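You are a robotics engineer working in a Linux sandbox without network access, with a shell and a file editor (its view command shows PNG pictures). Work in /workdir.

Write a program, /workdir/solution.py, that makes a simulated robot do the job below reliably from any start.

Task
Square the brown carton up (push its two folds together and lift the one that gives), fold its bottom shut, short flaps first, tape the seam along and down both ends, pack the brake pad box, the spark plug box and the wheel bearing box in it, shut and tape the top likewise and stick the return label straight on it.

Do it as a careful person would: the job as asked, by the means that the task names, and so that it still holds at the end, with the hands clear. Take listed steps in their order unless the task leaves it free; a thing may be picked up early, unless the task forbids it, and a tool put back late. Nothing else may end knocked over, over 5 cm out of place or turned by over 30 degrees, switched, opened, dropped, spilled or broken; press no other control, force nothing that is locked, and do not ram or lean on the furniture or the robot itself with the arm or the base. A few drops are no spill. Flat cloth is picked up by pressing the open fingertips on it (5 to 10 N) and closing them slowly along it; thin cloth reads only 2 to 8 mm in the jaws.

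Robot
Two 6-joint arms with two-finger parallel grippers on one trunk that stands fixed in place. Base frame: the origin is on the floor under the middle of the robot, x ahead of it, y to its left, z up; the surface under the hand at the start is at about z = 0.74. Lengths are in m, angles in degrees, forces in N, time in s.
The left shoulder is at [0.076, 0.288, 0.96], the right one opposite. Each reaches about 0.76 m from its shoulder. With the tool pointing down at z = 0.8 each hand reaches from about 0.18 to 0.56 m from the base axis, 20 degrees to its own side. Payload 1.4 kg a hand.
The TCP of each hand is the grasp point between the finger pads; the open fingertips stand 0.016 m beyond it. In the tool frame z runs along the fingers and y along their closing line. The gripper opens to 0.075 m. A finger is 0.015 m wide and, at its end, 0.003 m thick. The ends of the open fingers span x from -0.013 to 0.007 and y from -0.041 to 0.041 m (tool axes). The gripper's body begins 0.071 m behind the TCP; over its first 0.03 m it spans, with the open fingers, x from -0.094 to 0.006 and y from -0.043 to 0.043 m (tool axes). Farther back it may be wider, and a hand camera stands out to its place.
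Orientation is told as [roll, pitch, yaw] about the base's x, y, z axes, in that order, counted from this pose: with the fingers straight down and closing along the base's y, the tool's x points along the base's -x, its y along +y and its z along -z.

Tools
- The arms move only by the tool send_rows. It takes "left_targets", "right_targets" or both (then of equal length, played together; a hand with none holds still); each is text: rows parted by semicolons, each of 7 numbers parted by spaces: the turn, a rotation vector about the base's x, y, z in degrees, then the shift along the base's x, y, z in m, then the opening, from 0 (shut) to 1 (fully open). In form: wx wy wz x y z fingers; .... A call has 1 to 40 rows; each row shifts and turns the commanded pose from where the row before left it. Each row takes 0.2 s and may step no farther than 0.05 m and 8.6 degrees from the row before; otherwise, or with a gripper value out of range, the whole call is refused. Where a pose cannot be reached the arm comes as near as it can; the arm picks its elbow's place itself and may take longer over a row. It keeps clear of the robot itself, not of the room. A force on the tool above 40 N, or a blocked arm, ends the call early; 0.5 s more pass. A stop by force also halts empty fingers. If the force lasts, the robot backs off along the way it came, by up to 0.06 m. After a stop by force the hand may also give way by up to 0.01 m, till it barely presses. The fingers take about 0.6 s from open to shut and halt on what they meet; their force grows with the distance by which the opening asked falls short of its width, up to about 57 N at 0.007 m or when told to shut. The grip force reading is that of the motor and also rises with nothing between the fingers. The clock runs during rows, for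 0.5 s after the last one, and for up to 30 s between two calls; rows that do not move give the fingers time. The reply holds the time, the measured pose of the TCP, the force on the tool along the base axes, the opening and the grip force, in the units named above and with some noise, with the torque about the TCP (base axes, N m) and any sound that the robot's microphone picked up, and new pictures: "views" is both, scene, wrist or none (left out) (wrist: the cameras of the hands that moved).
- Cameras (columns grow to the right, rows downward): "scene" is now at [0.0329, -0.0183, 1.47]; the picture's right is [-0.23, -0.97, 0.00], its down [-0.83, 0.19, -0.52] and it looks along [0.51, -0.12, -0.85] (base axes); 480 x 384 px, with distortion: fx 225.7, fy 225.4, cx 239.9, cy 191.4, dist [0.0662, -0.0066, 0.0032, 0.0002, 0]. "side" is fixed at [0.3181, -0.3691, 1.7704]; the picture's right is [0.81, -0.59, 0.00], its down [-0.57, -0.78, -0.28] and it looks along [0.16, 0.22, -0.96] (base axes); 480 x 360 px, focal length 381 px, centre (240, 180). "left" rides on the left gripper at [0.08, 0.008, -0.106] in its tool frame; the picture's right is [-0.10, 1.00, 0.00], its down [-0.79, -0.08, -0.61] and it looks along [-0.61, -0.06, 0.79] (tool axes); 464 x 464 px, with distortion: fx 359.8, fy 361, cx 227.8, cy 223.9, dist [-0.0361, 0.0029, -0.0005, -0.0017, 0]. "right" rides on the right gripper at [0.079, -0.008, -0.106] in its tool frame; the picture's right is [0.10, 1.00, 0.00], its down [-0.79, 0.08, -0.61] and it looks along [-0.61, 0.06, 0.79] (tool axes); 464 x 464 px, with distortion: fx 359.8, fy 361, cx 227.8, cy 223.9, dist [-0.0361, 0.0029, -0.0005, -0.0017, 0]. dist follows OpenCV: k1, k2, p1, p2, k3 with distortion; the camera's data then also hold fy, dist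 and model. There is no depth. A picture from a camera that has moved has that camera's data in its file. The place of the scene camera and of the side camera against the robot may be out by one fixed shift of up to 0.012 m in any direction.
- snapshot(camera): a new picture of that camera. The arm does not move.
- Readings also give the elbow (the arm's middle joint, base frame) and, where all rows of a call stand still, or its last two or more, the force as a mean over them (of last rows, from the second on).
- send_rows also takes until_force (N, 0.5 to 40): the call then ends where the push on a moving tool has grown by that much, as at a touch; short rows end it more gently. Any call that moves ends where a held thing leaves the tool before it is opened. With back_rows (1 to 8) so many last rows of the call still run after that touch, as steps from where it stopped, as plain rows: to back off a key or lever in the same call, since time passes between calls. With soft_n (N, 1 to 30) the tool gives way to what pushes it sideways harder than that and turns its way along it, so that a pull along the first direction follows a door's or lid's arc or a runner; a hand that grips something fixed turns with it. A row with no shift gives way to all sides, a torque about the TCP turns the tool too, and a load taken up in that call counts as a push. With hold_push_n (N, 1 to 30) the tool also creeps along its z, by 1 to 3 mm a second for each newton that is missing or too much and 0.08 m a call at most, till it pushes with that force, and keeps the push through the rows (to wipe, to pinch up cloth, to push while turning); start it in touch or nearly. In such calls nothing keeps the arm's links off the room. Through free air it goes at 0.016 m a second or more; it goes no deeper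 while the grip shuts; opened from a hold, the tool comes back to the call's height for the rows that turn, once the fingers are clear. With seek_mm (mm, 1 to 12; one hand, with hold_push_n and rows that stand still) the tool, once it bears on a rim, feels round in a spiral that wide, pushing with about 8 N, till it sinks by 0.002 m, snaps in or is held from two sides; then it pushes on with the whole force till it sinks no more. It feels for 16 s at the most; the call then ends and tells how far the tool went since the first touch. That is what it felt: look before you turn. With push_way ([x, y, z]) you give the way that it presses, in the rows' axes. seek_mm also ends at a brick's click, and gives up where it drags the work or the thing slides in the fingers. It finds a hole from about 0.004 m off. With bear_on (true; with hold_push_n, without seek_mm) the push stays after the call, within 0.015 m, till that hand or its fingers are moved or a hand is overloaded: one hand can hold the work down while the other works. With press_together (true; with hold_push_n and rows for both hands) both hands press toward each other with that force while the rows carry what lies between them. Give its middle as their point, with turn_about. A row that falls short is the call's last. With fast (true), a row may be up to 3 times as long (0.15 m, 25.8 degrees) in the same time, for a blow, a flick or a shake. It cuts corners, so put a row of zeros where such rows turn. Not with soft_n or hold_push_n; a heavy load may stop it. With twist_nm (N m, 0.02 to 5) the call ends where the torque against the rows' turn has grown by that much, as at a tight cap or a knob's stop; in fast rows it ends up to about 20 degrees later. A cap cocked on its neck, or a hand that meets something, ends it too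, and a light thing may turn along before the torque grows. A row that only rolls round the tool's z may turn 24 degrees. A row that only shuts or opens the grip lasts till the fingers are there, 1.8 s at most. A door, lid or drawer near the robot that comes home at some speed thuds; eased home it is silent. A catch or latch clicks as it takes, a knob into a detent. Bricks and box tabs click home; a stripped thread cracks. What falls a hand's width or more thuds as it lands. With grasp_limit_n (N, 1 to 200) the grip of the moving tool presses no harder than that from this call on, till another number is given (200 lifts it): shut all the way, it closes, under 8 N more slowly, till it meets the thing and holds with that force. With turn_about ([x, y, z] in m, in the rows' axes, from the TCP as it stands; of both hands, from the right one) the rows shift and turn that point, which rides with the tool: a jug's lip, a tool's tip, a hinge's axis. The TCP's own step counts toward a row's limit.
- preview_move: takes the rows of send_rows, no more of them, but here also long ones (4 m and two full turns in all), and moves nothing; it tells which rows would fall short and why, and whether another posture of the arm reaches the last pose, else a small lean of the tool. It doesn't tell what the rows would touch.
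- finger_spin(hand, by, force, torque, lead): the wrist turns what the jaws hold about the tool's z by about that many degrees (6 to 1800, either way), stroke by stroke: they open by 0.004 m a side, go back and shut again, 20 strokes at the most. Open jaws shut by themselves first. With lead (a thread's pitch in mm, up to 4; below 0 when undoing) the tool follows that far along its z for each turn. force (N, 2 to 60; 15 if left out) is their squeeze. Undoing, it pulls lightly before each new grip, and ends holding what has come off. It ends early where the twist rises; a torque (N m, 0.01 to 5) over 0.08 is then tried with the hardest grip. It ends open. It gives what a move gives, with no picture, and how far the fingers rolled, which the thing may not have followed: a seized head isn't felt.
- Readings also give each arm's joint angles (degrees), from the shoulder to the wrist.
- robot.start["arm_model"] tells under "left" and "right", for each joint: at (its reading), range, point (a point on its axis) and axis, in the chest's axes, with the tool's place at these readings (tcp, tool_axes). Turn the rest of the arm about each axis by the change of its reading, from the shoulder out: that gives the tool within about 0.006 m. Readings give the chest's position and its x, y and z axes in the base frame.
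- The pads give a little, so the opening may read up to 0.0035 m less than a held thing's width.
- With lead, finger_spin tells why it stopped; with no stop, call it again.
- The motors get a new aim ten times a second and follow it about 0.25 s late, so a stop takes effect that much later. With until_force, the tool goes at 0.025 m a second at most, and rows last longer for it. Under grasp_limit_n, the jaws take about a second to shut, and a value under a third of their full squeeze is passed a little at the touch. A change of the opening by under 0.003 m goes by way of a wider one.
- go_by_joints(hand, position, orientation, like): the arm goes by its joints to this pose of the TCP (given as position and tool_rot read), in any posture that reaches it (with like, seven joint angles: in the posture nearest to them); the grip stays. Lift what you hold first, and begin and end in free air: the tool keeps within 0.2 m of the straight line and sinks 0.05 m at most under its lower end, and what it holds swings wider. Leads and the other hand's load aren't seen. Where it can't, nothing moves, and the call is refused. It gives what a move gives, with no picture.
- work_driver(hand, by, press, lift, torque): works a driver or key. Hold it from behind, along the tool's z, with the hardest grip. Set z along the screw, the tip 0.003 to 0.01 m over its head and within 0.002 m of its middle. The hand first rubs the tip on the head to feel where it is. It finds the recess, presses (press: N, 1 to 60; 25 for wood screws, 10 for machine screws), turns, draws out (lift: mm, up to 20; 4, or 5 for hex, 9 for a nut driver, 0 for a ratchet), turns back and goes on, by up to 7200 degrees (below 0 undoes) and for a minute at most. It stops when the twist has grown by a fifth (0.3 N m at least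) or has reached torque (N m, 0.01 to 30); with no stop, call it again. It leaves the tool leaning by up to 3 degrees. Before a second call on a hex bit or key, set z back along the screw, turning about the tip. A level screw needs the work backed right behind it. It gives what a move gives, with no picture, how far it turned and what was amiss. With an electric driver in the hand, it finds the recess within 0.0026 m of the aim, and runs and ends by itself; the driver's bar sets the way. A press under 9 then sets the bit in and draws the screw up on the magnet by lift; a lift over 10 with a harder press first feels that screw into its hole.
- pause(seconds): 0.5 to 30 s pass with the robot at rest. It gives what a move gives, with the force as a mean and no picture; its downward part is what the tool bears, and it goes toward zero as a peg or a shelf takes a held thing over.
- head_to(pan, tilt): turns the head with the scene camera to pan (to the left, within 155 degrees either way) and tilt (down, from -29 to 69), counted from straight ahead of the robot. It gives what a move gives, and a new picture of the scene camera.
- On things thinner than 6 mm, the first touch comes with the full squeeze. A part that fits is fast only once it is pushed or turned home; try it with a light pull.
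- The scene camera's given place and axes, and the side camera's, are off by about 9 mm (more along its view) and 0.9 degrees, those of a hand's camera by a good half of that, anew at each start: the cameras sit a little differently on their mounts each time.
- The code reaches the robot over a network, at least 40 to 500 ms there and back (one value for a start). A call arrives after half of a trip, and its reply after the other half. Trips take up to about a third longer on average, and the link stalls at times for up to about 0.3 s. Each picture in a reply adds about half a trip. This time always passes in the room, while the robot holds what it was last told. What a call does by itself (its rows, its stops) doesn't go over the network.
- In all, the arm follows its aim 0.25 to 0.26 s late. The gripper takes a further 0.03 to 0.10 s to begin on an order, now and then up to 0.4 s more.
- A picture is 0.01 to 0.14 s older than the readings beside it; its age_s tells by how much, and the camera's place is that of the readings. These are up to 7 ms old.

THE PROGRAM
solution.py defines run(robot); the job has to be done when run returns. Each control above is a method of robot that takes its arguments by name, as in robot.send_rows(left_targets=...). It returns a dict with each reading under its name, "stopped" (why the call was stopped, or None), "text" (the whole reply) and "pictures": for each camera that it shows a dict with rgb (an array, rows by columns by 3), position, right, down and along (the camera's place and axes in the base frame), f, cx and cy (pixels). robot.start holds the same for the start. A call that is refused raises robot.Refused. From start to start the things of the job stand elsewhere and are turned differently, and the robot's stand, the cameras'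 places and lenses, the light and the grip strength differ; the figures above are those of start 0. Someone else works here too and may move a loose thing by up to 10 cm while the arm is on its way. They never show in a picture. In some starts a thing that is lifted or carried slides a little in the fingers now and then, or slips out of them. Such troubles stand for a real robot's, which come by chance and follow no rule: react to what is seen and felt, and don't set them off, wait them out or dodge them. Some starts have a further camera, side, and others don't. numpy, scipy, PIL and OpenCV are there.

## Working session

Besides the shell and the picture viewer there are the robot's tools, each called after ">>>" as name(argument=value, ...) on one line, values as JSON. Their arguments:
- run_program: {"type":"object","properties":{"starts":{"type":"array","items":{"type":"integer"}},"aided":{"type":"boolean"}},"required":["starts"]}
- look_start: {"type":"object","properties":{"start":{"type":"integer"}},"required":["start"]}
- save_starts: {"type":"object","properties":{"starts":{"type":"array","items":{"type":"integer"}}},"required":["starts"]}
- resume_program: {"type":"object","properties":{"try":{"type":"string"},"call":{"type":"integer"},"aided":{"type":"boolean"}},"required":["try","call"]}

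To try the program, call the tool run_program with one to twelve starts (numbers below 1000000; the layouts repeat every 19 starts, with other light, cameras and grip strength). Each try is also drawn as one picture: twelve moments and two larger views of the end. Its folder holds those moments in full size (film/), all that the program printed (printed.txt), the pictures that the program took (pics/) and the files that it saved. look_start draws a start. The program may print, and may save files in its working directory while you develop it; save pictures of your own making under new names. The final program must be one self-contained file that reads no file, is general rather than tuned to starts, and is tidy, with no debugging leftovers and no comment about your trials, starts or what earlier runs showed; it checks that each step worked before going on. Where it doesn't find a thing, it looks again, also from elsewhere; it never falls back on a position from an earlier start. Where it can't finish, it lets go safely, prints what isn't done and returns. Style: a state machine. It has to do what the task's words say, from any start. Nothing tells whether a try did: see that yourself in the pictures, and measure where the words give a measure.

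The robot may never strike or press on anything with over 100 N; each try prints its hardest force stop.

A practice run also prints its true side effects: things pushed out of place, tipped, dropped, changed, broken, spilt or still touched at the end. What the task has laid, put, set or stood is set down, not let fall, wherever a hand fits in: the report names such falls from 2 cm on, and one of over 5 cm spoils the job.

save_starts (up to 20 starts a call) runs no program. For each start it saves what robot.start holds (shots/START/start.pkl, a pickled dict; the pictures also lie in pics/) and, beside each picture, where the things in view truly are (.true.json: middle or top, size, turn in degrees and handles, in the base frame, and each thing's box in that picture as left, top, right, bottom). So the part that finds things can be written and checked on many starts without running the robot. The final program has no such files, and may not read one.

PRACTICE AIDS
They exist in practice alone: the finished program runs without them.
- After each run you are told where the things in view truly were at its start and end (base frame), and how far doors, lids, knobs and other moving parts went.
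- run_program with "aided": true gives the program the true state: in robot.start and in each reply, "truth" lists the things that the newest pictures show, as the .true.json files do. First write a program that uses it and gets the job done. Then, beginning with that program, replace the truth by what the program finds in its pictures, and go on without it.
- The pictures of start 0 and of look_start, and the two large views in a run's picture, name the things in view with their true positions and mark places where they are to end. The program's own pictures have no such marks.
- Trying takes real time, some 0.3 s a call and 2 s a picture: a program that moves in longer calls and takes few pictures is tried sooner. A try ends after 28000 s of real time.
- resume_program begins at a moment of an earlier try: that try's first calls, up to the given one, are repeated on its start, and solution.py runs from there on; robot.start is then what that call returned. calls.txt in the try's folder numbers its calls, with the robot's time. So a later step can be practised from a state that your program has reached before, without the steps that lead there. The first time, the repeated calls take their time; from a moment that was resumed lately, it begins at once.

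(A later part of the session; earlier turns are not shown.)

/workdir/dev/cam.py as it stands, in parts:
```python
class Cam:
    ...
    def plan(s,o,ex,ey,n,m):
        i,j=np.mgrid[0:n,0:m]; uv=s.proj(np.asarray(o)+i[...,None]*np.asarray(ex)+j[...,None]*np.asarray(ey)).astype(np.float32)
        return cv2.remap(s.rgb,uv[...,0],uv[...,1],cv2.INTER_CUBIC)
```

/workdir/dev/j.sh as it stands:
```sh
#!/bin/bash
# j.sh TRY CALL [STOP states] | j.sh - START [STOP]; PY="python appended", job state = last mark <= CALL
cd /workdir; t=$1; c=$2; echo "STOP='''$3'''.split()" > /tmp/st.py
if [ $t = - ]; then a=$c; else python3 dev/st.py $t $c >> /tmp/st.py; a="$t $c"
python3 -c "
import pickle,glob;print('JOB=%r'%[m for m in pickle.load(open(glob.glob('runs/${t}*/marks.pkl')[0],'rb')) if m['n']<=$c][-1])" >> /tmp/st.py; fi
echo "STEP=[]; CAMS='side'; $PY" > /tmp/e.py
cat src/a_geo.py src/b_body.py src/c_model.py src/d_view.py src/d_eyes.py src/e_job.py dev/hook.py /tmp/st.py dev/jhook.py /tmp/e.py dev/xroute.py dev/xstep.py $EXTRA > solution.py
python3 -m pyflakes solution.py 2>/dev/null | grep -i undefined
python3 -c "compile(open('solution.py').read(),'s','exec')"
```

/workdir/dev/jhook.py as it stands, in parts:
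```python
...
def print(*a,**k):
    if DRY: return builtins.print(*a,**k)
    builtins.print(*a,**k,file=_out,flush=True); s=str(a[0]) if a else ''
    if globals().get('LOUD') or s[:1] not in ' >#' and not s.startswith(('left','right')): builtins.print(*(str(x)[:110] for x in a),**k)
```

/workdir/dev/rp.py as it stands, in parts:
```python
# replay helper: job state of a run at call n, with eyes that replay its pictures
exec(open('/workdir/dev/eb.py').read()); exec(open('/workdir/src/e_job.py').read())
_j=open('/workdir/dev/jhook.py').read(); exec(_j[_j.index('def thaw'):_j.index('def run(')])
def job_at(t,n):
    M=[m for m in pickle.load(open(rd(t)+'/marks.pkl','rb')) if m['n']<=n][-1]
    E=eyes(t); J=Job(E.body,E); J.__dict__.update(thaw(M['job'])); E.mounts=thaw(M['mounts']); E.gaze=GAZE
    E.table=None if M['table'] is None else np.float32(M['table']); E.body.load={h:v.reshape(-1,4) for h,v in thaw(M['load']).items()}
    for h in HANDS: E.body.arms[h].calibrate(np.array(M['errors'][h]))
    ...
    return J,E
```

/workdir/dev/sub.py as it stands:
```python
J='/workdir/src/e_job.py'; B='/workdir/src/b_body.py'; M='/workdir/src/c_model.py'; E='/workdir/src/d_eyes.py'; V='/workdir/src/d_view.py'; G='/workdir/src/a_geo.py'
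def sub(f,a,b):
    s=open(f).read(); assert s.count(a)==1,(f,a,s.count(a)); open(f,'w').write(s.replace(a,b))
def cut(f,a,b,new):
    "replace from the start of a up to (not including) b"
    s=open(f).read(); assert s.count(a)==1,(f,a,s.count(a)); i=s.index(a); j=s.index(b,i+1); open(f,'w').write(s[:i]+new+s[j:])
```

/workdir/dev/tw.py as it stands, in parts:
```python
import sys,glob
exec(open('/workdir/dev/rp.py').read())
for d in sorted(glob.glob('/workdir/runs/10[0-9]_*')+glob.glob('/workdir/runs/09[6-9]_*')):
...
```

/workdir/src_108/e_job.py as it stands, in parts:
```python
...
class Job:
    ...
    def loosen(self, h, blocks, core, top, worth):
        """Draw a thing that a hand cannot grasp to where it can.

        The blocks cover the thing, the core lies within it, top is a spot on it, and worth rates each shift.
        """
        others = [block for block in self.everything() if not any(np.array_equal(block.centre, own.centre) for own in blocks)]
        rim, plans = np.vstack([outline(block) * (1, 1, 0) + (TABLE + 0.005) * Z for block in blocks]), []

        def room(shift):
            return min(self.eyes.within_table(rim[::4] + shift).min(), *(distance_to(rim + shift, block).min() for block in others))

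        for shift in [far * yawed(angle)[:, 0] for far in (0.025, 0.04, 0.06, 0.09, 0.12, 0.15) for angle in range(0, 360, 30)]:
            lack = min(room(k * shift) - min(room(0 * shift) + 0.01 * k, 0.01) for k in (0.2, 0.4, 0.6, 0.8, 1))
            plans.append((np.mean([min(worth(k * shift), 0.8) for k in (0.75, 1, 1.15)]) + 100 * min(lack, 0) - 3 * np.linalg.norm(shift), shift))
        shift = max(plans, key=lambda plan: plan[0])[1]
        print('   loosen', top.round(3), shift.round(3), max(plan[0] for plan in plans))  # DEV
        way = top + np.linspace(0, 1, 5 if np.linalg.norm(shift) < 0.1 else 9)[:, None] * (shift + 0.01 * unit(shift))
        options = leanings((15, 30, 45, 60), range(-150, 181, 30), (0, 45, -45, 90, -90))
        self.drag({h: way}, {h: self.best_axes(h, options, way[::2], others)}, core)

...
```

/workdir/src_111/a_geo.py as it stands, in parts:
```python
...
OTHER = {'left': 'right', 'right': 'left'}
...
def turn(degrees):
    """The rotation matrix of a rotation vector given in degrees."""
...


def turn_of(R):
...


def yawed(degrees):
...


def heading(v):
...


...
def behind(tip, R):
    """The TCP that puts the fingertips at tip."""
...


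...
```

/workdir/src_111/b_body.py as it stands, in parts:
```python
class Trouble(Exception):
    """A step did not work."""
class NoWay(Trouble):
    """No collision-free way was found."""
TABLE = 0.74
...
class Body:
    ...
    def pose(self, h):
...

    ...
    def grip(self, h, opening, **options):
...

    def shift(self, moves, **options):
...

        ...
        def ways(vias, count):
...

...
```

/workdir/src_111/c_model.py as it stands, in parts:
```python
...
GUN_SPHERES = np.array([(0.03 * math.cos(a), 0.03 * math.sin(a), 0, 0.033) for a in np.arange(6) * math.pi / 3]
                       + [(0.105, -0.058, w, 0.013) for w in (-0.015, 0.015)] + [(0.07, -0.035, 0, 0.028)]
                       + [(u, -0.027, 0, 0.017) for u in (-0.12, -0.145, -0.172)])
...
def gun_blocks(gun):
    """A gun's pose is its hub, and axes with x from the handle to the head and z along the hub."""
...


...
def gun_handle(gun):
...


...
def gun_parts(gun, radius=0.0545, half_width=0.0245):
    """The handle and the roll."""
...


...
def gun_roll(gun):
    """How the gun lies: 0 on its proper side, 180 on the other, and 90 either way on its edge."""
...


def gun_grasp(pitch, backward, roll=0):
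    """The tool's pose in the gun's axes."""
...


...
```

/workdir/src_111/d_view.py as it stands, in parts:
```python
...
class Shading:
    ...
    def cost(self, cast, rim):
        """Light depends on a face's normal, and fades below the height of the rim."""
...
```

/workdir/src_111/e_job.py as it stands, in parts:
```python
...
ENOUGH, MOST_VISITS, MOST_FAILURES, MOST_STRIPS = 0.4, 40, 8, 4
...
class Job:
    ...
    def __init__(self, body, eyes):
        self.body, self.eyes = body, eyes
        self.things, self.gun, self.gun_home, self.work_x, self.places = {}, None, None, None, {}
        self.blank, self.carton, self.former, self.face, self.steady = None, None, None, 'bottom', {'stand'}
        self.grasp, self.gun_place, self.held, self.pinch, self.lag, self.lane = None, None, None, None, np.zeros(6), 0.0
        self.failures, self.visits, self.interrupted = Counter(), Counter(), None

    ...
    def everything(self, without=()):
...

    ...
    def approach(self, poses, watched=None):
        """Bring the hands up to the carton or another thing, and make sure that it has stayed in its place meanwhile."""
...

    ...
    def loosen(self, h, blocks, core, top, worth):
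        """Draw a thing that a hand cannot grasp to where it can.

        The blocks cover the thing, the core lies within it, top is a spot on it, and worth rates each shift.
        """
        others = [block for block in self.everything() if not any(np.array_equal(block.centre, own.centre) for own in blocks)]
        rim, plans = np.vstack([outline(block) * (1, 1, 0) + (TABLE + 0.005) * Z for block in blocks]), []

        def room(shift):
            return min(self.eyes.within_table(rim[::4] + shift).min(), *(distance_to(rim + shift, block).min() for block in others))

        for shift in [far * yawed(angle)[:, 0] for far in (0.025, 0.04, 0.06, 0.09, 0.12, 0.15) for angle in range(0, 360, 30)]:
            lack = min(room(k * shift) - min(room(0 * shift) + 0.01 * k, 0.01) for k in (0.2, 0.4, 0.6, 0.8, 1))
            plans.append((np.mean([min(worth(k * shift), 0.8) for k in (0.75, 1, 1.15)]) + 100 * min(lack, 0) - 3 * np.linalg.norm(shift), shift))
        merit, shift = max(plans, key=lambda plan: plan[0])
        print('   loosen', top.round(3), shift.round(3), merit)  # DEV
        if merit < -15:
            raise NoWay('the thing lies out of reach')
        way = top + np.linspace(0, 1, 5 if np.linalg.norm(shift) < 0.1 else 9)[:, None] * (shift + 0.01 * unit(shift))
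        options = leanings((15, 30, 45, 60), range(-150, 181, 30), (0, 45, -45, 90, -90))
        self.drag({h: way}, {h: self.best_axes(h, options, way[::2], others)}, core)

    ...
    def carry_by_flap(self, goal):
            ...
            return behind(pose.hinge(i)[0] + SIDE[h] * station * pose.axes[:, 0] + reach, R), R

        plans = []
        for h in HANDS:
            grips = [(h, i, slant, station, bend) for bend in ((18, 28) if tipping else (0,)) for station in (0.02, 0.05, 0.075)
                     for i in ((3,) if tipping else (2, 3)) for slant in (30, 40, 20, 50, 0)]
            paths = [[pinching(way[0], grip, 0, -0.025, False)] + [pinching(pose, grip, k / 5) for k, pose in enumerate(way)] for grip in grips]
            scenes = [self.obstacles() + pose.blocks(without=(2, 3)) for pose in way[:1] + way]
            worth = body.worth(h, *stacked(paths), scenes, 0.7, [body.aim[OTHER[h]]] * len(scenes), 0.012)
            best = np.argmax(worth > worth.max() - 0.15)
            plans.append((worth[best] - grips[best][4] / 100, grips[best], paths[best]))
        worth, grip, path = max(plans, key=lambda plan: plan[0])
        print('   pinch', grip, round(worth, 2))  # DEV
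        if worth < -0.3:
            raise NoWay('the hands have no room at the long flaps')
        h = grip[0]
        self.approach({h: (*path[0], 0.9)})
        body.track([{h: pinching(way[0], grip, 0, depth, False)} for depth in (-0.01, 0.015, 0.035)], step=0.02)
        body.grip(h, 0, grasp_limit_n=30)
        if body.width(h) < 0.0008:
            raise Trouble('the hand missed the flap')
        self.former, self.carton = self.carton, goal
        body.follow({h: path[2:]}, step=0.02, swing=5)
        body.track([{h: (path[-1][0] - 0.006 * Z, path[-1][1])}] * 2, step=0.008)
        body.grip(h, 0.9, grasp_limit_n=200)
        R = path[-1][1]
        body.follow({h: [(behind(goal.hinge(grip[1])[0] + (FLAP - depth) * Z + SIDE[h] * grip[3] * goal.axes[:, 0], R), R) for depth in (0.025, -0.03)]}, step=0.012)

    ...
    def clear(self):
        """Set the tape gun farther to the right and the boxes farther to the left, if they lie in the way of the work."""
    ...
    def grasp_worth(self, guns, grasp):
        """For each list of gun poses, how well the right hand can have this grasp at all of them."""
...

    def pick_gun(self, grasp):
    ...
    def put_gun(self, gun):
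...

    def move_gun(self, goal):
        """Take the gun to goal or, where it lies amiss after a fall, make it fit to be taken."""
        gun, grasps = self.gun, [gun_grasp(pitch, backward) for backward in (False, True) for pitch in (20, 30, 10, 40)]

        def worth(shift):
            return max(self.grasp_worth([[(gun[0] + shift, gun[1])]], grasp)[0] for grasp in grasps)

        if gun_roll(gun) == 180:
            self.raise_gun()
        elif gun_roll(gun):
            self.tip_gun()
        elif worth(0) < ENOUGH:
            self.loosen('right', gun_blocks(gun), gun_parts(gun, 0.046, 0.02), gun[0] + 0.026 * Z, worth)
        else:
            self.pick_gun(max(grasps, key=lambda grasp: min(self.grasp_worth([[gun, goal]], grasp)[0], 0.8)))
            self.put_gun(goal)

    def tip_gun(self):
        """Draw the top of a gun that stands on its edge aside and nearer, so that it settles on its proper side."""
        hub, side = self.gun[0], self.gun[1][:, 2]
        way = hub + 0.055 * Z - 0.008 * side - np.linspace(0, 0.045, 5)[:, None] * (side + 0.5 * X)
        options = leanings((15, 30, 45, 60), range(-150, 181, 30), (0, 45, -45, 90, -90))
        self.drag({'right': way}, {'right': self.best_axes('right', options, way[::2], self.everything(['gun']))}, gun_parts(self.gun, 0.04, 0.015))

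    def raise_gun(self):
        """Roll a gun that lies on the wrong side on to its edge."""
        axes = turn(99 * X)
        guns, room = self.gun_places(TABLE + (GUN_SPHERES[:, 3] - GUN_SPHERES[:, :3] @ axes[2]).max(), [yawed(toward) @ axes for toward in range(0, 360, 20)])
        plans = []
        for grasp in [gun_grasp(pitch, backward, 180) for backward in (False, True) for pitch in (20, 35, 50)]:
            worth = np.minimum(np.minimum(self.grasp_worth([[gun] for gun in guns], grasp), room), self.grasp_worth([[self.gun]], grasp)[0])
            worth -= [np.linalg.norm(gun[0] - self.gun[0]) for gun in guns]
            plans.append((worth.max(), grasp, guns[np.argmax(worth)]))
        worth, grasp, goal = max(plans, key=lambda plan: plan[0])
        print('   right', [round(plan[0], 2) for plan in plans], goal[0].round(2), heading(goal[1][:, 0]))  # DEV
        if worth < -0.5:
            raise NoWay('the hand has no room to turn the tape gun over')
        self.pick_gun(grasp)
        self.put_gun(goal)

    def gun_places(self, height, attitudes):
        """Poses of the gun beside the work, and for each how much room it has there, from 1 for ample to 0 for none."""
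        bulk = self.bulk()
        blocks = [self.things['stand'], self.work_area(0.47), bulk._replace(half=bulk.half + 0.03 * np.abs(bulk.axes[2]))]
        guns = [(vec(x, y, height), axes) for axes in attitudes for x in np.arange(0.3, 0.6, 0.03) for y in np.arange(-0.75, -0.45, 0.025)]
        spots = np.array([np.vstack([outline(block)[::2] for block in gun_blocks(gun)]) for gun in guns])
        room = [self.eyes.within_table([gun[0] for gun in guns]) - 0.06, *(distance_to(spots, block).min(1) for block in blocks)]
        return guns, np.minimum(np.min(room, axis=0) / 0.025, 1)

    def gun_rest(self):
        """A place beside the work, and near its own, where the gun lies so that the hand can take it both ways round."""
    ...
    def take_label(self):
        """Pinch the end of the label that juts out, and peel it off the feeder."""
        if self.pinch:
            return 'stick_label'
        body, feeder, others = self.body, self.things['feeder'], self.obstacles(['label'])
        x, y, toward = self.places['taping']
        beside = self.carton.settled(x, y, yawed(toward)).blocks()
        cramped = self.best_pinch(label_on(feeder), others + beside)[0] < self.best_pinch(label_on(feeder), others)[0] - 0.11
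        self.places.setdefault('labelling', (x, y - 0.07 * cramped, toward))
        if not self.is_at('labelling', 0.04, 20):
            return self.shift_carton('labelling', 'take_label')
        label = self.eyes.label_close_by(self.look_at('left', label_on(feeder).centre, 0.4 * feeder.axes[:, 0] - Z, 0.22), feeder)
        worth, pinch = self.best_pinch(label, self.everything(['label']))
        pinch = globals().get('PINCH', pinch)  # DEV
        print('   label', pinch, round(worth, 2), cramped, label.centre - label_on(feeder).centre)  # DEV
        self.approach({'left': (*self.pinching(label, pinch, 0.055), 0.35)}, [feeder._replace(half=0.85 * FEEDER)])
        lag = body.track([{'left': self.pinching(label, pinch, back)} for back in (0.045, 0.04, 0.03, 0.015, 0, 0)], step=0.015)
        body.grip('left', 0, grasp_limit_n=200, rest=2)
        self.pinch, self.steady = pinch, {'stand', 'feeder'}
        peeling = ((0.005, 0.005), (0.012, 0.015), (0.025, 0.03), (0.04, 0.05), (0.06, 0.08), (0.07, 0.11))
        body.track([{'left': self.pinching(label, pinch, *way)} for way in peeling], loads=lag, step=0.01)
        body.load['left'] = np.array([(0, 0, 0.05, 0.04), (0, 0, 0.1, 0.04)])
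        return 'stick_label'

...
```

View /workdir/v/a.png

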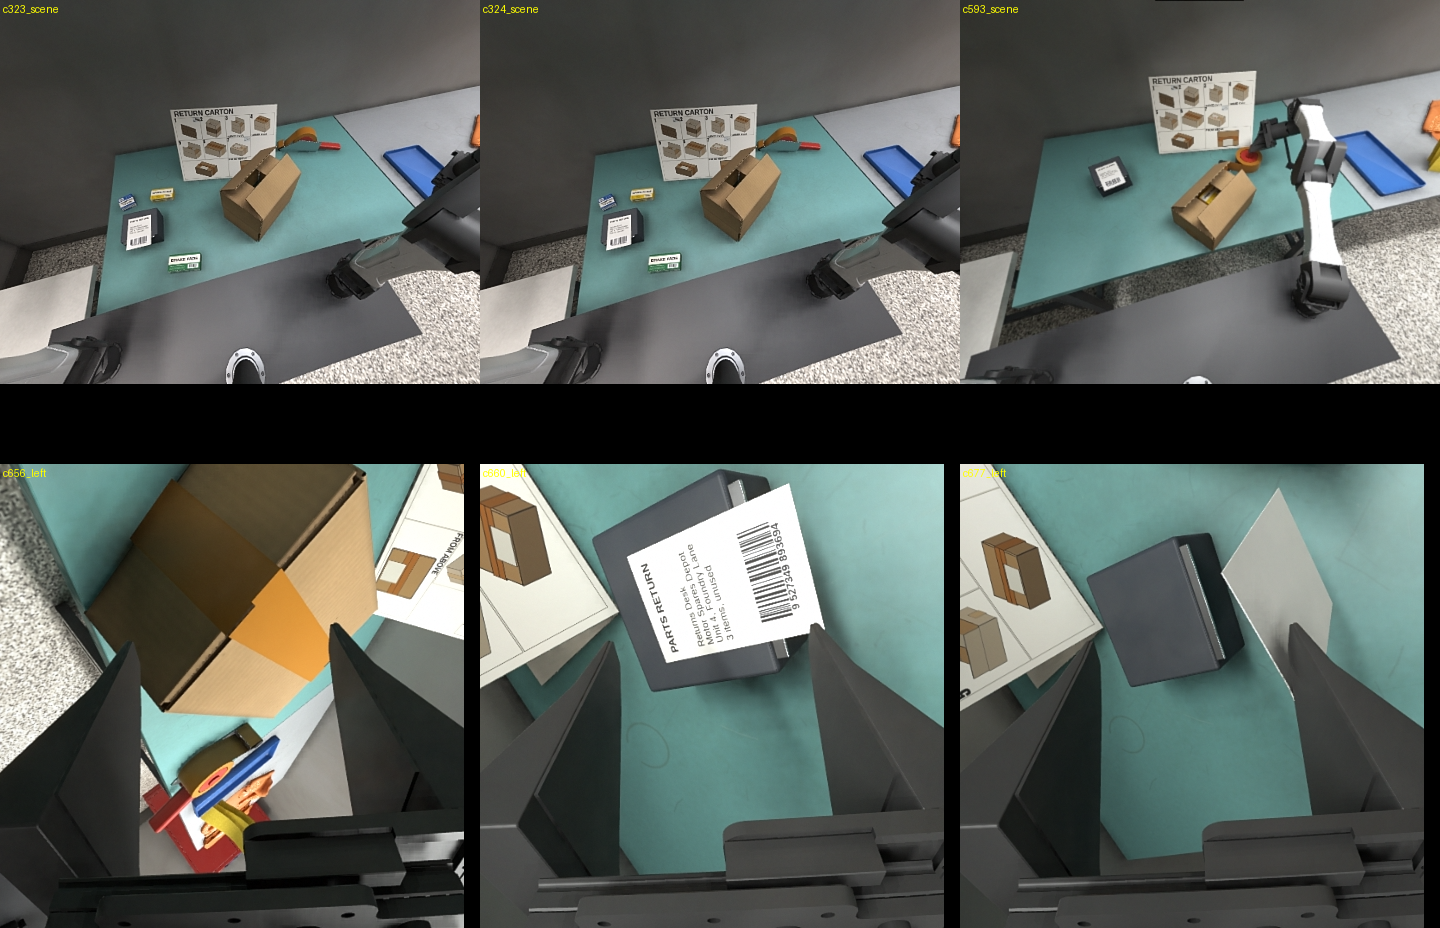

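```bash
cd /workdir; cat > /tmp/e4.py <<'EOF'
exec(open('/workdir/dev/sub.py').read())
sub(J,'''        merit, shift = max(plans, key=lambda plan: plan[0])
        print('   loosen', top.round(3), shift.round(3), merit)  # DEV
        if merit < -15:
            raise NoWay('the thing lies out of reach')
''','''        shift = max(plans, key=lambda plan: plan[0])[1]
        print('   loosen', top.round(3), shift.round(3), max(plan[0] for plan in plans))  # DEV
''')
sub(J,'''            plans.append((np.mean([min(worth(k * shift), 0.8) for k in (0.75, 1, 1.15)]) + 100 * min(lack, 0) - 3 * np.linalg.norm(shift), shift))''',
'''            gain = np.interp([worth(k * shift) for k in (0.75, 1, 1.15)], (-41, -1, 0.8), (-7, -1, 0.8)).mean()
            plans.append((gain + 100 * min(lack, 0) - 3 * np.linalg.norm(shift), shift))''')
sub(J,'''self.everything(['gun']))}, gun_parts(self.gun, 0.04, 0.015))''','''self.everything(['gun']))}, [gun_handle(self.gun)])''')
sub(J,'''self.failures, self.visits, self.interrupted = Counter(), Counter(), None''','''self.failures, self.visits, self.missed_grips, self.interrupted = Counter(), Counter(), Counter(), None''')
sub(J,'''[body.aim[OTHER[h]]] * len(scenes), 0.012)
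            best =''','''[body.aim[OTHER[h]]] * len(scenes), 0.012)
            worth -= [0.4 * self.missed_grips[h, grip[2]] for grip in grips]
            best =''')
sub(J,'''        h = grip[0]
        self.approach({h: (*path[0], 0.9)})''','''        h = grip[0]
        self.missed_grips[h, grip[2]] += 1
        self.approach({h: (*path[0], 0.9)})''')
sub(J,'''            raise Trouble('the hand missed the flap')
''','''            raise Trouble('the hand missed the flap')
        self.missed_grips.clear()
''')
sub(J,'''        if worth < -0.3:
            raise NoWay('the hands have no room at the long flaps')''','''        if worth < -0.3:
            self.missed_grips.clear()
            raise NoWay('the hands have no room at the long flaps')''')
sub(J,'''        body.grip('left', 0, grasp_limit_n=200, rest=2)
        self.pinch, self.steady = pinch, {'stand', 'feeder'}
''','''        self.pinch, self.steady = pinch, {'stand', 'feeder'}
        for opening in (0.2, 0.1, 0, 0):
            with suppress(Trouble):
                body.grip('left', opening, grasp_limit_n=200, rest=1)
''')
cut(J,'''    def move_gun(self, goal):''','''    def tip_gun(self):''','''    def move_gun(self, goal):
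        """Take the gun to goal or, where it lies amiss after a fall, a step nearer to that."""
        gun = self.gun
        grasps = [gun_grasp(pitch, backward) for pitches in ((20, 30, 10, 40), (0, -15, -30)) for backward in (False, True) for pitch in pitches]

        def worth(shift):
            return max(self.grasp_worth([[(gun[0] + shift, gun[1])]], grasp)[0] for grasp in grasps)

        if gun_roll(gun) == 180:
            self.raise_gun()
        elif gun_roll(gun):
            self.tip_gun()
        elif worth(0) < ENOUGH:
            self.loosen('right', gun_blocks(gun), gun_parts(gun, 0.046, 0.02), gun[0] + 0.026 * Z, worth)
        else:
            worths = np.minimum([self.grasp_worth([[gun, goal]], grasp)[0] for grasp in grasps], 0.8) - 0.3 * (np.arange(len(grasps)) > 7)
            grasp = grasps[np.argmax(worths)]
            if worths.max() < -0.3:
                turns = [yawed(toward) for toward in range(0, 360, 15)]
                grasp, goal = self.stopover(grasps, goal[0][2], turns, lambda pose: np.linalg.norm(turn_of(pose[1] @ goal[1].T)) / 60 + pose[0][0])
            self.pick_gun(grasp)
            self.put_gun(goal)

    def stopover(self, grasps, height, attitudes, cost):
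        """One of these grasps and a free place where the hand can lay the gun with it, in one of these attitudes and at little cost."""
        guns, room = self.gun_places(height, attitudes)
        guns, room = [gun for gun, free in zip(guns, room) if free > 0], room[room > 0]
        costs, plans = np.array([cost(gun) for gun in guns]), []
        for grasp in grasps:
            here = self.grasp_worth([[self.gun]], grasp)[0]
            if guns and here > -0.5:
                worth = np.minimum(np.minimum(self.grasp_worth([[gun] for gun in guns], grasp), room), min(here, 0.6))
                k = np.argmax(3 * worth - costs)
                plans.append((3 * worth[k] - costs[k], worth[k], grasp, guns[k]))
        _, worth, grasp, gun = max(plans, key=lambda plan: plan[0], default=(0, -1, None, None))
        if worth < -0.5:
            raise NoWay('the hand has no room to turn the tape gun')
        print('   stopover', round(worth, 2), gun[0].round(2), heading(gun[1][:, 0]))  # DEV
        return grasp, gun

''')
cut(J,'''    def raise_gun(self):''','''    def gun_places(self''','''    def raise_gun(self):
        """Roll a gun that lies on the wrong side on to its edge."""
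        axes, grasps = turn(99 * X), [gun_grasp(pitch, backward, 180) for backward in (False, True) for pitch in (20, 35, 50)]
        height, turns = TABLE + (GUN_SPHERES[:, 3] - GUN_SPHERES[:, :3] @ axes[2]).max(), [yawed(toward) @ axes for toward in range(0, 360, 20)]
        grasp, goal = self.stopover(grasps, height, turns, lambda pose: 3 * np.linalg.norm(pose[0] - self.gun[0]))
        self.pick_gun(grasp)
        self.put_gun(goal)

''')
sub(J,'''for x in np.arange(0.3, 0.6, 0.03) for y in np.arange(-0.75, -0.45, 0.025)]''','''for x in np.arange(0.3, 0.6, 0.03) for y in np.arange(-0.75, -0.45, 0.025)]''')
EOF
python3 /tmp/e4.py; cat > /tmp/t3.py <<'EOF'
exec(open('/workdir/dev/rp.py').read())
import time
def sim(t,n,gun=None):
    J,E=job_at(t,n); B=E.body
    if gun is not None: J.gun=gun
    def drag(ways,axes,watched=None):
        w=ways['right']; R=axes['right']
        print('     drag room',B.worth('right',behind(w,R)[None],np.repeat(R[None],len(w),0)[None],[J.everything(['gun'])]*len(w),0).round(2))
        if gun_roll(J.gun):
            side=J.gun[1][:,2]; J.gun=((J.gun[0]-0.08*side)*(1,1,0)+0.769*Z,yawed(heading(J.gun[1][:,0])))
        else: J.gun=(J.gun[0]+0.9*(w[-1]-w[0]),J.gun[1])
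    J.drag=drag; J.pick_gun=lambda g:None
    J.put_gun=lambda g:setattr(J,'gun',g)
    for i in range(7):
        g=J.gun; t0=time.time(); print(t,g[0].round(2),round(heading(g[1][:,0])),gun_roll(g))
        if not gun_roll(g) and J.grasp_worth([[g]], gun_grasp(20, True))[0]>=ENOUGH: print('FIT'); break
        try: J.move_gun(J.gun_rest())
        except Trouble as e: print(e); break
        print('     %.0fs'%(time.time()-t0))
sim(*{'a':('111_start1016',486),'b':('111_start1023',267)}[sys.argv[1]])
EOF
(timeout 100 python3 /tmp/t3.py a > /tmp/a.txt 2>&1 &  timeout 100 python3 /tmp/t3.py b > /tmp/b.txt 2>&1; wait); grep -v rest /tmp/a.txt /tmp/b.txt -h
```

```text
111_start1016 [ 0.59 -0.4   0.77] 123 0.0
   loosen [ 0.595 -0.403  0.795] [-0.104 -0.06   0.   ] 0.4400000000000001
     drag room [1.]
     2s
111_start1016 [ 0.49 -0.46  0.77] 123 0.0
     0s
111_start1016 [ 0.39 -0.62  0.77] 35 0.0
FIT
111_start1023 [ 0.69 -0.51  0.8 ] 71 -90.0
     drag room [1.]
     0s
111_start1023 [ 0.61 -0.48  0.77] 71 0.0
   loosen [ 0.612 -0.483  0.795] [-0.15  0.    0.  ] 0.3500000000000002
     drag room [1.]
     2s
111_start1023 [ 0.47 -0.48  0.77] 71 0.0
     0s
111_start1023 [ 0.39 -0.62  0.77] 35 0.0
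FIT
```

```bash
cd /workdir; grep -n "MAXREC" dev/*.py | cut -c1-260; sed -i -E '/MAXREC/ s/>7/>70/' dev/jhook.py; grep -n "MAXREC" dev/jhook.py | cut -c1-260; (timeout 100 python3 dev/dry3.py 1 | tail -1 | cut -c1-100 & timeout 100 python3 dev/dry3.py 16 | tail -1 | cut -c1-100; wait); rm -rf src_112; cp -r src src_112; PY="MAXREC=30" dev/j.sh - 0 done
```

```text
dev/jhook.py:24:            if state in STOP or not hasattr(job,state) or sum(m['state']==state for m in marks[-9:])>7 or job.visits['recover']>globals().get('MAXREC',4): break
24:            if state in STOP or not hasattr(job,state) or sum(m['state']==state for m in marks[-9:])>70 or job.visits['recover']>globals().get('MAXREC',4): break
1 | wx 0.39 | done | 44s | rows | 3657 | {} | stand_up {'left limit': -0.5} | check_standing {'left 
16 | wx 0.39 | done | 52s | rows | 3970 | {} | stand_up {'left limit': -0.5} | check_standing {'left
```

>>> run_program(starts=[1026,1027,1030,1031,1032,1033,1035,1036,1039,1040,1042,1043], aided=false)

```text
start 1026: the program ran to its end; ended at 1374 s after 696 calls; force stops 0; side effects: none; picture: runs/112_start1026/film.png
truly, at the start (base frame, m): brake pad box middle [0.385, -0.037, 0.757], turned -60.0 degrees; brown carton inside top [0.453, -0.263, 0.828], turned -108.0 degrees; spark plug box middle [0.503, 0.131, 0.753], turned -38.0 degrees; wheel bearing box middle [0.38, 0.076, 0.752], turned 166.0 degrees; return label middle [0.585, -0.01, 0.815], turned -90.0 degrees; brown carton front bottom flap middle [0.406, -0.247, 0.742], turned to 0.0 degrees (shut 90.0, open 0.0); brown carton left bottom flap middle [0.421, -0.215, 0.749], turned to 0.0 degrees (shut 90.0, open 0.0); brown carton back bottom flap middle [0.353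, -0.409, 0.752], turned to 0.0 degrees (shut 90.0, open 0.0); brown carton left wall middle [0.506, -0.244, 0.749], turned to 2.0 degrees (shut 90.0, open 0.0); brown carton back wall middle [0.442, -0.438, 0.752], turned to 178.0 degrees (shut 90.0, open 0.0); brown carton left top flap middle [0.592, -0.272, 0.749], turned to 0.0 degrees (shut 90.0, open 0.0); brown carton front top flap middle [0.584, -0.306, 0.742], turned to 0.0 degrees (shut 90.0, open 0.0); brown carton back top flap middle [0.531, -0.468, 0.752], turned to 0.0 degrees (shut 90.0, open 0.0); yellow filter element middle [0.02, 0.675, 0.769], turned 0.0 degrees; clogged black filter element middle [0.12, 0.755, 0.769], turned 0.0 degrees
truly, at the end (base frame, m): brake pad box middle [0.432, -0.246, 0.764], turned -52.0 degrees; spark plug box middle [0.49, -0.195, 0.76], turned -49.0 degrees; wheel bearing box middle [0.441, -0.237, 0.793], turned -142.0 degrees; return label middle [0.454, -0.156, 0.845], turned -137.0 degrees; brown carton back wall middle [0.348, -0.233, 0.792], turned to 89.3 degrees (shut 90.0, open 0.0); red tape gun middle [0.484, -0.687, 0.769], turned 10.0 degrees; brown carton back top flap middle [0.382, -0.206, 0.843], turned to 89.9 degrees (shut 90.0, open 0.0)
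truly, parts that move: brown carton front bottom flap turns from 90 (shut) to 0 (open) degrees: 0 at the start, -1.4 to 90.6 on the way, 90 at the end; brown carton left bottom flap turns from 90 (shut) to 0 (open) degrees: 0 at the start, 0 to 172 on the way, 89.7 at the end; brown carton back bottom flap turns from 90 (shut) to 0 (open) degrees: 0 at the start, -12.3 to 90.4 on the way, 90 at the end; brown carton left wall turns from 90 (shut) to 0 (open) degrees: 2 at the start, 2 to 135 on the way, 90.7 at the end; brown carton back wall turns from 90 (shut) to 0 (open) degrees: 178 at the start, 45 to 178 on the way, 89.3 at the end; brown carton left top flap turns from 90 (shut) to 0 (open) degrees: 0 at the start, 0 to 172 on the way, 94.3 at the end; brown carton front top flap turns from 90 (shut) to 0 (open) degrees: 0 at the start, -14.7 to 90.3 on the way, 90.3 at the end; brown carton back top flap turns from 90 (shut) to 0 (open) degrees: 0 at the start, -0.7 to 90.5 on the way, 89.9 at the end
The label lies 4 degrees off the seam.
Trouble in return_gun: the hand has no room to turn the tape gun ['move_gun:1968', 'raise_gun:2010', 'stopover
Trouble in return_gun: the hand has no room to turn the tape gun ['move_gun:1968', 'raise_gun:2010', 'stopover
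Trouble in return_gun: the hand has no room to turn the tape gun ['move_gun:1968', 'raise_gun:2010', 'stopover
Trouble in return_gun: the hand has no room to turn the tape gun ['move_gun:1968', 'raise_gun:2010', 'stopover
Trouble in return_gun: the hand has no room to turn the tape gun ['move_gun:1968', 'raise_gun:2010', 'stopover
Trouble in return_gun: the hand has no room to turn the tape gun ['move_gun:1968', 'raise_gun:2010', 'stopover

start 1027: the program ran to its end; ended at 1440 s after 631 calls; force stops 0; side effects: none; picture: runs/112_start1027/film.png
truly, at the start (base frame, m): brown carton middle [0.377, -0.145, 0.742], turned -86.0 degrees; brake pad box middle [0.348, 0.084, 0.757], turned -105.0 degrees; brown carton inside top [0.332, -0.148, 0.828], turned -86.0 degrees; spark plug box middle [0.363, 0.253, 0.753], turned 142.0 degrees; wheel bearing box middle [0.492, 0.275, 0.752], turned -176.0 degrees; return label middle [0.535, 0.14, 0.815], turned -90.0 degrees; brown carton left bottom flap middle [0.285, -0.116, 0.749], turned to 0.0 degrees (shut 90.0, open 0.0); brown carton front bottom flap middle [0.283, -0.151, 0.742], turned to 0.0 degrees (shut 90.0, open 0.0); brown carton left wall middle [0.375, -0.11, 0.749], turned to 2.0 degrees (shut 90.0, open 0.0); brown carton left top flap middle [0.464, -0.104, 0.749], turned to 0.0 degrees (shut 90.0, open 0.0); brown carton front top flap middle [0.47, -0.139, 0.742], turned to 0.0 degrees (shut 90.0, open 0.0); brown carton back bottom flap middle [0.294, -0.32, 0.752], turned to 0.0 degrees (shut 90.0, open 0.0); brown carton back wall middle [0.388, -0.314, 0.752], turned to 178.0 degrees (shut 90.0, open 0.0); brown carton back top flap middle [0.482, -0.308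, 0.752], turned to 0.0 degrees (shut 90.0, open 0.0); label feeder middle [0.561, 0.14, 0.777], turned -90.0 degrees
truly, at the end (base frame, m): brake pad box middle [0.431, -0.24, 0.764], turned -54.0 degrees; spark plug box middle [0.489, -0.191, 0.76], turned 128.0 degrees; wheel bearing box middle [0.438, -0.235, 0.793], turned -142.0 degrees; return label middle [0.459, -0.152, 0.845], turned -141.0 degrees; red tape gun middle [0.416, -0.533, 0.769], turned 10.0 degrees; brown carton back wall middle [0.352, -0.233, 0.792], turned to 89.8 degrees (shut 90.0, open 0.0); brown carton back top flap middle [0.387, -0.207, 0.843], turned to 89.9 degrees (shut 90.0, open 0.0)
truly, parts that move: brown carton left bottom flap turns from 90 (shut) to 0 (open) degrees: 0 at the start, 0 to 172 on the way, 89.7 at the end; brown carton front bottom flap turns from 90 (shut) to 0 (open) degrees: 0 at the start, -1.5 to 90.5 on the way, 90 at the end; brown carton left wall turns from 90 (shut) to 0 (open) degrees: 2 at the start, 2 to 135 on the way, 90.2 at the end; brown carton left top flap turns from 90 (shut) to 0 (open) degrees: 0 at the start, 0 to 172 on the way, 94.6 at the end; brown carton front top flap turns from 90 (shut) to 0 (open) degrees: 0 at the start, -13 to 90.3 on the way, 90.3 at the end; brown carton back bottom flap turns from 90 (shut) to 0 (open) degrees: 0 at the start, -11.6 to 90.5 on the way, 90 at the end; brown carton back wall turns from 90 (shut) to 0 (open) degrees: 178 at the start, 45 to 178 on the way, 89.8 at the end; brown carton back top flap turns from 90 (shut) to 0 (open) degrees: 0 at the start, -0.8 to 90.5 on the way, 89.9 at the end
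The label lies 1 degrees off the seam.

start 1030: the program ran to its end; ended at 1633 s after 760 calls; force stops 1, the hardest at 40 N; side effects: none; picture: runs/112_start1030/film.png
truly, at the start (base frame, m): brown carton middle [0.366, -0.154, 0.742], turned -63.0 degrees; brake pad box middle [0.253, 0.168, 0.757], turned 168.0 degrees; brown carton inside top [0.327, -0.175, 0.828], turned -63.0 degrees; spark plug box middle [0.25, 0.042, 0.753], turned 7.0 degrees; wheel bearing box middle [0.393, 0.299, 0.752], turned -56.0 degrees; return label middle [0.388, 0.151, 0.815], turned -119.0 degrees; brown carton left bottom flap middle [0.27, -0.164, 0.749], turned to 0.0 degrees (shut 90.0, open 0.0); brown carton left wall middle [0.35, -0.123, 0.749], turned to 2.0 degrees (shut 90.0, open 0.0); brown carton front bottom flap middle [0.283, -0.197, 0.742], turned to 0.0 degrees (shut 90.0, open 0.0); label feeder middle [0.411, 0.138, 0.777], turned -119.0 degrees; brown carton left top flap middle [0.43, -0.082, 0.749], turned to 0.0 degrees (shut 90.0, open 0.0); brown carton front top flap middle [0.45, -0.112, 0.742], turned to 0.0 degrees (shut 90.0, open 0.0); brown carton back bottom flap middle [0.36, -0.348, 0.752], turned to 0.0 degrees (shut 90.0, open 0.0); brown carton back wall middle [0.444, -0.306, 0.752], turned to 178.0 degrees (shut 90.0, open 0.0); brown carton back top flap middle [0.527, -0.263, 0.752], turned to 0.0 degrees (shut 90.0, open 0.0)
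truly, at the end (base frame, m): brown carton middle [0.486, -0.135, 0.792], turned -55.0 degrees; brake pad box middle [0.417, -0.246, 0.764], turned 124.0 degrees; brown carton inside top [0.415, -0.185, 0.748], turned -55.0 degrees; spark plug box middle [0.482, -0.2, 0.76], turned -55.0 degrees; wheel bearing box middle [0.43, -0.239, 0.793], turned -55.0 degrees; return label middle [0.451, -0.164, 0.845], turned -142.0 degrees; red tape gun middle [0.383, -0.551, 0.769], turned -2.0 degrees; brown carton back wall middle [0.343, -0.234, 0.792], turned to 89.6 degrees (shut 90.0, open 0.0); brown carton back top flap middle [0.378, -0.209, 0.843], turned to 89.9 degrees (shut 90.0, open 0.0)
truly, parts that move: brown carton left bottom flap turns from 90 (shut) to 0 (open) degrees: 0 at the start, 0 to 166.7 on the way, 89.7 at the end; brown carton left wall turns from 90 (shut) to 0 (open) degrees: 2 at the start, 2 to 135 on the way, 90.4 at the end; brown carton front bottom flap turns from 90 (shut) to 0 (open) degrees: 0 at the start, -1.1 to 90.5 on the way, 90 at the end; brown carton left top flap turns from 90 (shut) to 0 (open) degrees: 0 at the start, 0 to 172 on the way, 95 at the end; brown carton front top flap turns from 90 (shut) to 0 (open) degrees: 0 at the start, -10.5 to 90.3 on the way, 90.2 at the end; brown carton back bottom flap turns from 90 (shut) to 0 (open) degrees: 0 at the start, -21.6 to 90.4 on the way, 90 at the end; brown carton back wall turns from 90 (shut) to 0 (open) degrees: 178 at the start, 45 to 178 on the way, 89.6 at the end; brown carton back top flap turns from 90 (shut) to 0 (open) degrees: 0 at the start, -0.2 to 90.3 on the way, 89.9 at the end
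Trouble in clear: the thing that the hands came for has been moved ['loosen:1511', 'drag:1479', 'approach:1470
Trouble in clear: a move was cut short: stopped in row 1 (left hand): the held thing left the tool; the comman
Trouble in tape: a move was cut short: stopped in row 25 (right hand): the held thing left the tool; the comma
Trouble in take_gun: a move was cut short: stopped in row 2 (right hand): the force on the tool passed its lim
The label lies 3 degrees off the seam.

start 1031: the program ran to its end; ended at 1245 s after 659 calls; force stops 0; side effects: none; picture: runs/112_start1031/film.png
truly, at the start (base frame, m): brown carton middle [0.475, -0.131, 0.742], turned -92.0 degrees; brake pad box middle [0.388, 0.066, 0.757], turned -92.0 degrees; brown carton inside top [0.43, -0.13, 0.828], turned -92.0 degrees; spark plug box middle [0.406, 0.234, 0.753], turned 169.0 degrees; wheel bearing box middle [0.521, 0.213, 0.752], turned 134.0 degrees; return label middle [0.48, 0.088, 0.815], turned -105.0 degrees; brown carton left bottom flap middle [0.386, -0.094, 0.749], turned to 0.0 degrees (shut 90.0, open 0.0); label feeder middle [0.505, 0.081, 0.777], turned -105.0 degrees; brown carton front bottom flap middle [0.381, -0.129, 0.742], turned to 0.0 degrees (shut 90.0, open 0.0); brown carton left wall middle [0.476, -0.096, 0.749], turned to 2.0 degrees (shut 90.0, open 0.0); brown carton back bottom flap middle [0.376, -0.298, 0.752], turned to 0.0 degrees (shut 90.0, open 0.0); brown carton back wall middle [0.47, -0.301, 0.752], turned to 178.0 degrees (shut 90.0, open 0.0); brown carton left top flap middle [0.566, -0.099, 0.749], turned to 0.0 degrees (shut 90.0, open 0.0); brown carton front top flap middle [0.569, -0.134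, 0.742], turned to 0.0 degrees (shut 90.0, open 0.0); brown carton back top flap middle [0.564, -0.304, 0.752], turned to 0.0 degrees (shut 90.0, open 0.0)
truly, at the end (base frame, m): brake pad box middle [0.416, -0.248, 0.764], turned -55.0 degrees; brown carton inside top [0.412, -0.196, 0.748], turned -54.0 degrees; spark plug box middle [0.476, -0.216, 0.76], turned 124.0 degrees; wheel bearing box middle [0.43, -0.25, 0.793], turned 125.0 degrees; return label middle [0.452, -0.176, 0.845], turned -145.0 degrees; brown carton back wall middle [0.342, -0.248, 0.792], turned to 90.4 degrees (shut 90.0, open 0.0); brown carton back top flap middle [0.377, -0.223, 0.843], turned to 89.9 degrees (shut 90.0, open 0.0); red tape gun middle [0.524, -0.521, 0.769], turned 4.0 degrees
truly, parts that move: brown carton left bottom flap turns from 90 (shut) to 0 (open) degrees: 0 at the start, 0 to 172 on the way, 89.7 at the end; brown carton front bottom flap turns from 90 (shut) to 0 (open) degrees: 0 at the start, -1.3 to 90.5 on the way, 90 at the end; brown carton left wall turns from 90 (shut) to 0 (open) degrees: 2 at the start, 2 to 135 on the way, 89.5 at the end; brown carton back bottom flap turns from 90 (shut) to 0 (open) degrees: 0 at the start, -20 to 90.4 on the way, 90 at the end; brown carton back wall turns from 90 (shut) to 0 (open) degrees: 178 at the start, 45 to 178 on the way, 90.4 at the end; brown carton left top flap turns from 90 (shut) to 0 (open) degrees: 0 at the start, 0 to 172 on the way, 93.9 at the end; brown carton front top flap turns from 90 (shut) to 0 (open) degrees: 0 at the start, -15 to 90.3 on the way, 90.2 at the end; brown carton back top flap turns from 90 (shut) to 0 (open) degrees: 0 at the start, 0 to 90.4 on the way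, 89.9 at the end
Trouble in pack: the hand missed the bearing box ['step:2402', 'pack:2280', 'pick_box:2222'].
The label lies -2 degrees off the seam.

start 1032: the program ran to its end; ended at 1498 s after 658 calls; force stops 0; side effects: none; picture: runs/112_start1032/film.png
truly, at the start (base frame, m): brown carton middle [0.46, -0.11, 0.742], turned -90.0 degrees; brake pad box middle [0.331, 0.242, 0.757], turned -91.0 degrees; brown carton inside top [0.415, -0.11, 0.828], turned -90.0 degrees; spark plug box middle [0.457, 0.072, 0.753], turned 173.0 degrees; wheel bearing box middle [0.469, 0.172, 0.752], turned 96.0 degrees; return label middle [0.585, 0.14, 0.815], turned -90.0 degrees; brown carton front bottom flap middle [0.366, -0.11, 0.742], turned to 0.0 degrees (shut 90.0, open 0.0); brown carton back bottom flap middle [0.366, -0.28, 0.752], turned to 0.0 degrees (shut 90.0, open 0.0); brown carton left bottom flap middle [0.37, -0.075, 0.749], turned to 0.0 degrees (shut 90.0, open 0.0); brown carton back wall middle [0.46, -0.28, 0.752], turned to 178.0 degrees (shut 90.0, open 0.0); brown carton left wall middle [0.46, -0.075, 0.749], turned to 2.0 degrees (shut 90.0, open 0.0); brown carton front top flap middle [0.554, -0.11, 0.742], turned to 0.0 degrees (shut 90.0, open 0.0); brown carton back top flap middle [0.554, -0.28, 0.752], turned to 0.0 degrees (shut 90.0, open 0.0); brown carton left top flap middle [0.55, -0.075, 0.749], turned to 0.0 degrees (shut 90.0, open 0.0); label feeder middle [0.611, 0.14, 0.777], turned -90.0 degrees; red tape gun middle [0.484, -0.531, 0.769], turned 10.0 degrees
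truly, at the end (base frame, m): brake pad box middle [0.419, -0.242, 0.764], turned -54.0 degrees; spark plug box middle [0.488, -0.204, 0.76], turned 126.0 degrees; wheel bearing box middle [0.434, -0.244, 0.793], turned 35.0 degrees; return label middle [0.455, -0.167, 0.845], turned -144.0 degrees; red tape gun middle [0.479, -0.532, 0.769], turned 11.0 degrees; brown carton back wall middle [0.347, -0.239, 0.792], turned to 90.9 degrees (shut 90.0, open 0.0); brown carton back top flap middle [0.382, -0.215, 0.843], turned to 89.9 degrees (shut 90.0, open 0.0)
truly, parts that move: brown carton front bottom flap turns from 90 (shut) to 0 (open) degrees: 0 at the start, -1.5 to 90.6 on the way, 90 at the end; brown carton back bottom flap turns from 90 (shut) to 0 (open) degrees: 0 at the start, -13 to 90.5 on the way, 90 at the end; brown carton left bottom flap turns from 90 (shut) to 0 (open) degrees: 0 at the start, 0 to 172 on the way, 89.7 at the end; brown carton back wall turns from 90 (shut) to 0 (open) degrees: 178 at the start, 45 to 178 on the way, 90.9 at the end; brown carton left wall turns from 90 (shut) to 0 (open) degrees: 2 at the start, 2 to 135 on the way, 89.1 at the end; brown carton front top flap turns from 90 (shut) to 0 (open) degrees: 0 at the start, -13 to 90.3 on the way, 90.3 at the end; brown carton back top flap turns from 90 (shut) to 0 (open) degrees: 0 at the start, -0.6 to 90.6 on the way, 89.9 at the end; brown carton left top flap turns from 90 (shut) to 0 (open) degrees: 0 at the start, 0 to 172 on the way, 94.6 at the end
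Trouble in tape: the tape gun has moved in the hand ['tape:2093', 'check_grasp:1941', 'gun_in_hand:1260'].
The label lies 0 degrees off the seam.

start 1033: the program ran to its end; ended at 1749 s after 786 calls; force stops 0; side effects: none; picture: runs/112_start1033/film.png
truly, at the start (base frame, m): brown carton middle [0.422, -0.237, 0.742], turned -1.0 degrees; brake pad box middle [0.333, 0.076, 0.757], turned -160.0 degrees; brown carton inside top [0.421, -0.282, 0.828], turned -1.0 degrees; spark plug box middle [0.406, -0.046, 0.753], turned -172.0 degrees; wheel bearing box middle [0.523, 0.172, 0.752], turned -165.0 degrees; return label middle [0.578, -0.013, 0.815], turned -103.0 degrees; brown carton left top flap middle [0.389, -0.147, 0.749], turned to 0.0 degrees (shut 90.0, open 0.0); brown carton left wall middle [0.387, -0.236, 0.749], turned to 2.0 degrees (shut 90.0, open 0.0); brown carton front top flap middle [0.424, -0.143, 0.742], turned to 0.0 degrees (shut 90.0, open 0.0); brown carton left bottom flap middle [0.385, -0.326, 0.749], turned to 0.0 degrees (shut 90.0, open 0.0); brown carton front bottom flap middle [0.42, -0.331, 0.742], turned to 0.0 degrees (shut 90.0, open 0.0); brown carton back top flap middle [0.594, -0.147, 0.752], turned to 0.0 degrees (shut 90.0, open 0.0); brown carton back wall middle [0.592, -0.241, 0.752], turned to 178.0 degrees (shut 90.0, open 0.0); label feeder middle [0.603, -0.019, 0.777], turned -103.0 degrees; brown carton back bottom flap middle [0.59, -0.335, 0.752], turned to 0.0 degrees (shut 90.0, open 0.0)
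truly, at the end (base frame, m): brake pad box middle [0.402, -0.257, 0.764], turned 123.0 degrees; brown carton inside top [0.395, -0.198, 0.748], turned -58.0 degrees; spark plug box middle [0.466, -0.22, 0.76], turned 123.0 degrees; wheel bearing box middle [0.41, -0.256, 0.793], turned -148.0 degrees; return label middle [0.429, -0.182, 0.845], turned -147.0 degrees; brown carton back wall middle [0.325, -0.25, 0.792], turned to 92.3 degrees (shut 90.0, open 0.0); brown carton back top flap middle [0.362, -0.227, 0.843], turned to 89.9 degrees (shut 90.0, open 0.0)
truly, parts that move: brown carton left top flap turns from 90 (shut) to 0 (open) degrees: 0 at the start, 0 to 172 on the way, 94.3 at the end; brown carton left wall turns from 90 (shut) to 0 (open) degrees: 2 at the start, 2 to 135 on the way, 87.7 at the end; brown carton front top flap turns from 90 (shut) to 0 (open) degrees: 0 at the start, -18.3 to 90.3 on the way, 90.2 at the end; brown carton left bottom flap turns from 90 (shut) to 0 (open) degrees: 0 at the start, 0 to 172 on the way, 89.7 at the end; brown carton front bottom flap turns from 90 (shut) to 0 (open) degrees: 0 at the start, -0.1 to 90.6 on the way, 90 at the end; brown carton back top flap turns from 90 (shut) to 0 (open) degrees: 0 at the start, -0.4 to 90.7 on the way, 89.9 at the end; brown carton back wall turns from 90 (shut) to 0 (open) degrees: 178 at the start, 45 to 178 on the way, 92.3 at the end; brown carton back bottom flap turns from 90 (shut) to 0 (open) degrees: 0 at the start, -17.5 to 90.4 on the way, 90 at the end
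Trouble in fold_long: a long flap does not go down ['step:2402', 'fold_long:1903', 'fold:1897'].
The label lies -1 degrees off the seam.

start 1035: the program ran to its end; ended at 512 s after 293 calls; force stops 0; side effects: none; picture: runs/112_start1035/film.png
truly, at the start (base frame, m): brown carton middle [0.381, -0.05, 0.742], turned -73.0 degrees; brake pad box middle [0.358, 0.217, 0.757], turned 103.0 degrees; brown carton inside top [0.339, -0.063, 0.828], turned -73.0 degrees; spark plug box middle [0.482, 0.168, 0.753], turned -20.0 degrees; wheel bearing box middle [0.496, 0.331, 0.752], turned 87.0 degrees; return label middle [0.623, 0.158, 0.815], turned -75.0 degrees; brown carton left bottom flap middle [0.285, -0.042, 0.749], turned to 0.0 degrees (shut 90.0, open 0.0); brown carton front bottom flap middle [0.291, -0.077, 0.742], turned to 0.0 degrees (shut 90.0, open 0.0); brown carton left wall middle [0.371, -0.016, 0.749], turned to 2.0 degrees (shut 90.0, open 0.0); brown carton back bottom flap middle [0.341, -0.239, 0.752], turned to 0.0 degrees (shut 90.0, open 0.0); brown carton back wall middle [0.431, -0.212, 0.752], turned to 178.0 degrees (shut 90.0, open 0.0); brown carton left top flap middle [0.457, 0.01, 0.749], turned to 0.0 degrees (shut 90.0, open 0.0); brown carton front top flap middle [0.471, -0.022, 0.742], turned to 0.0 degrees (shut 90.0, open 0.0); brown carton back top flap middle [0.521, -0.185, 0.752], turned to 0.0 degrees (shut 90.0, open 0.0); label feeder middle [0.649, 0.165, 0.777], turned -75.0 degrees; red tape gun middle [0.507, -0.434, 0.769], turned 27.0 degrees
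truly, at the end (base frame, m): brown carton middle [0.381, -0.05, 0.742], turned -73.0 degrees; brake pad box middle [0.358, 0.217, 0.757], turned 103.0 degrees; brown carton inside top [0.339, -0.063, 0.828], turned -73.0 degrees; spark plug box middle [0.482, 0.168, 0.753], turned -20.0 degrees; wheel bearing box middle [0.496, 0.331, 0.752], turned 87.0 degrees; return label middle [0.623, 0.158, 0.815], turned -75.0 degrees; brown carton back bottom flap middle [0.341, -0.239, 0.752], turned to 0.0 degrees (shut 90.0, open 0.0); red tape gun middle [0.507, -0.434, 0.769], turned 27.0 degrees
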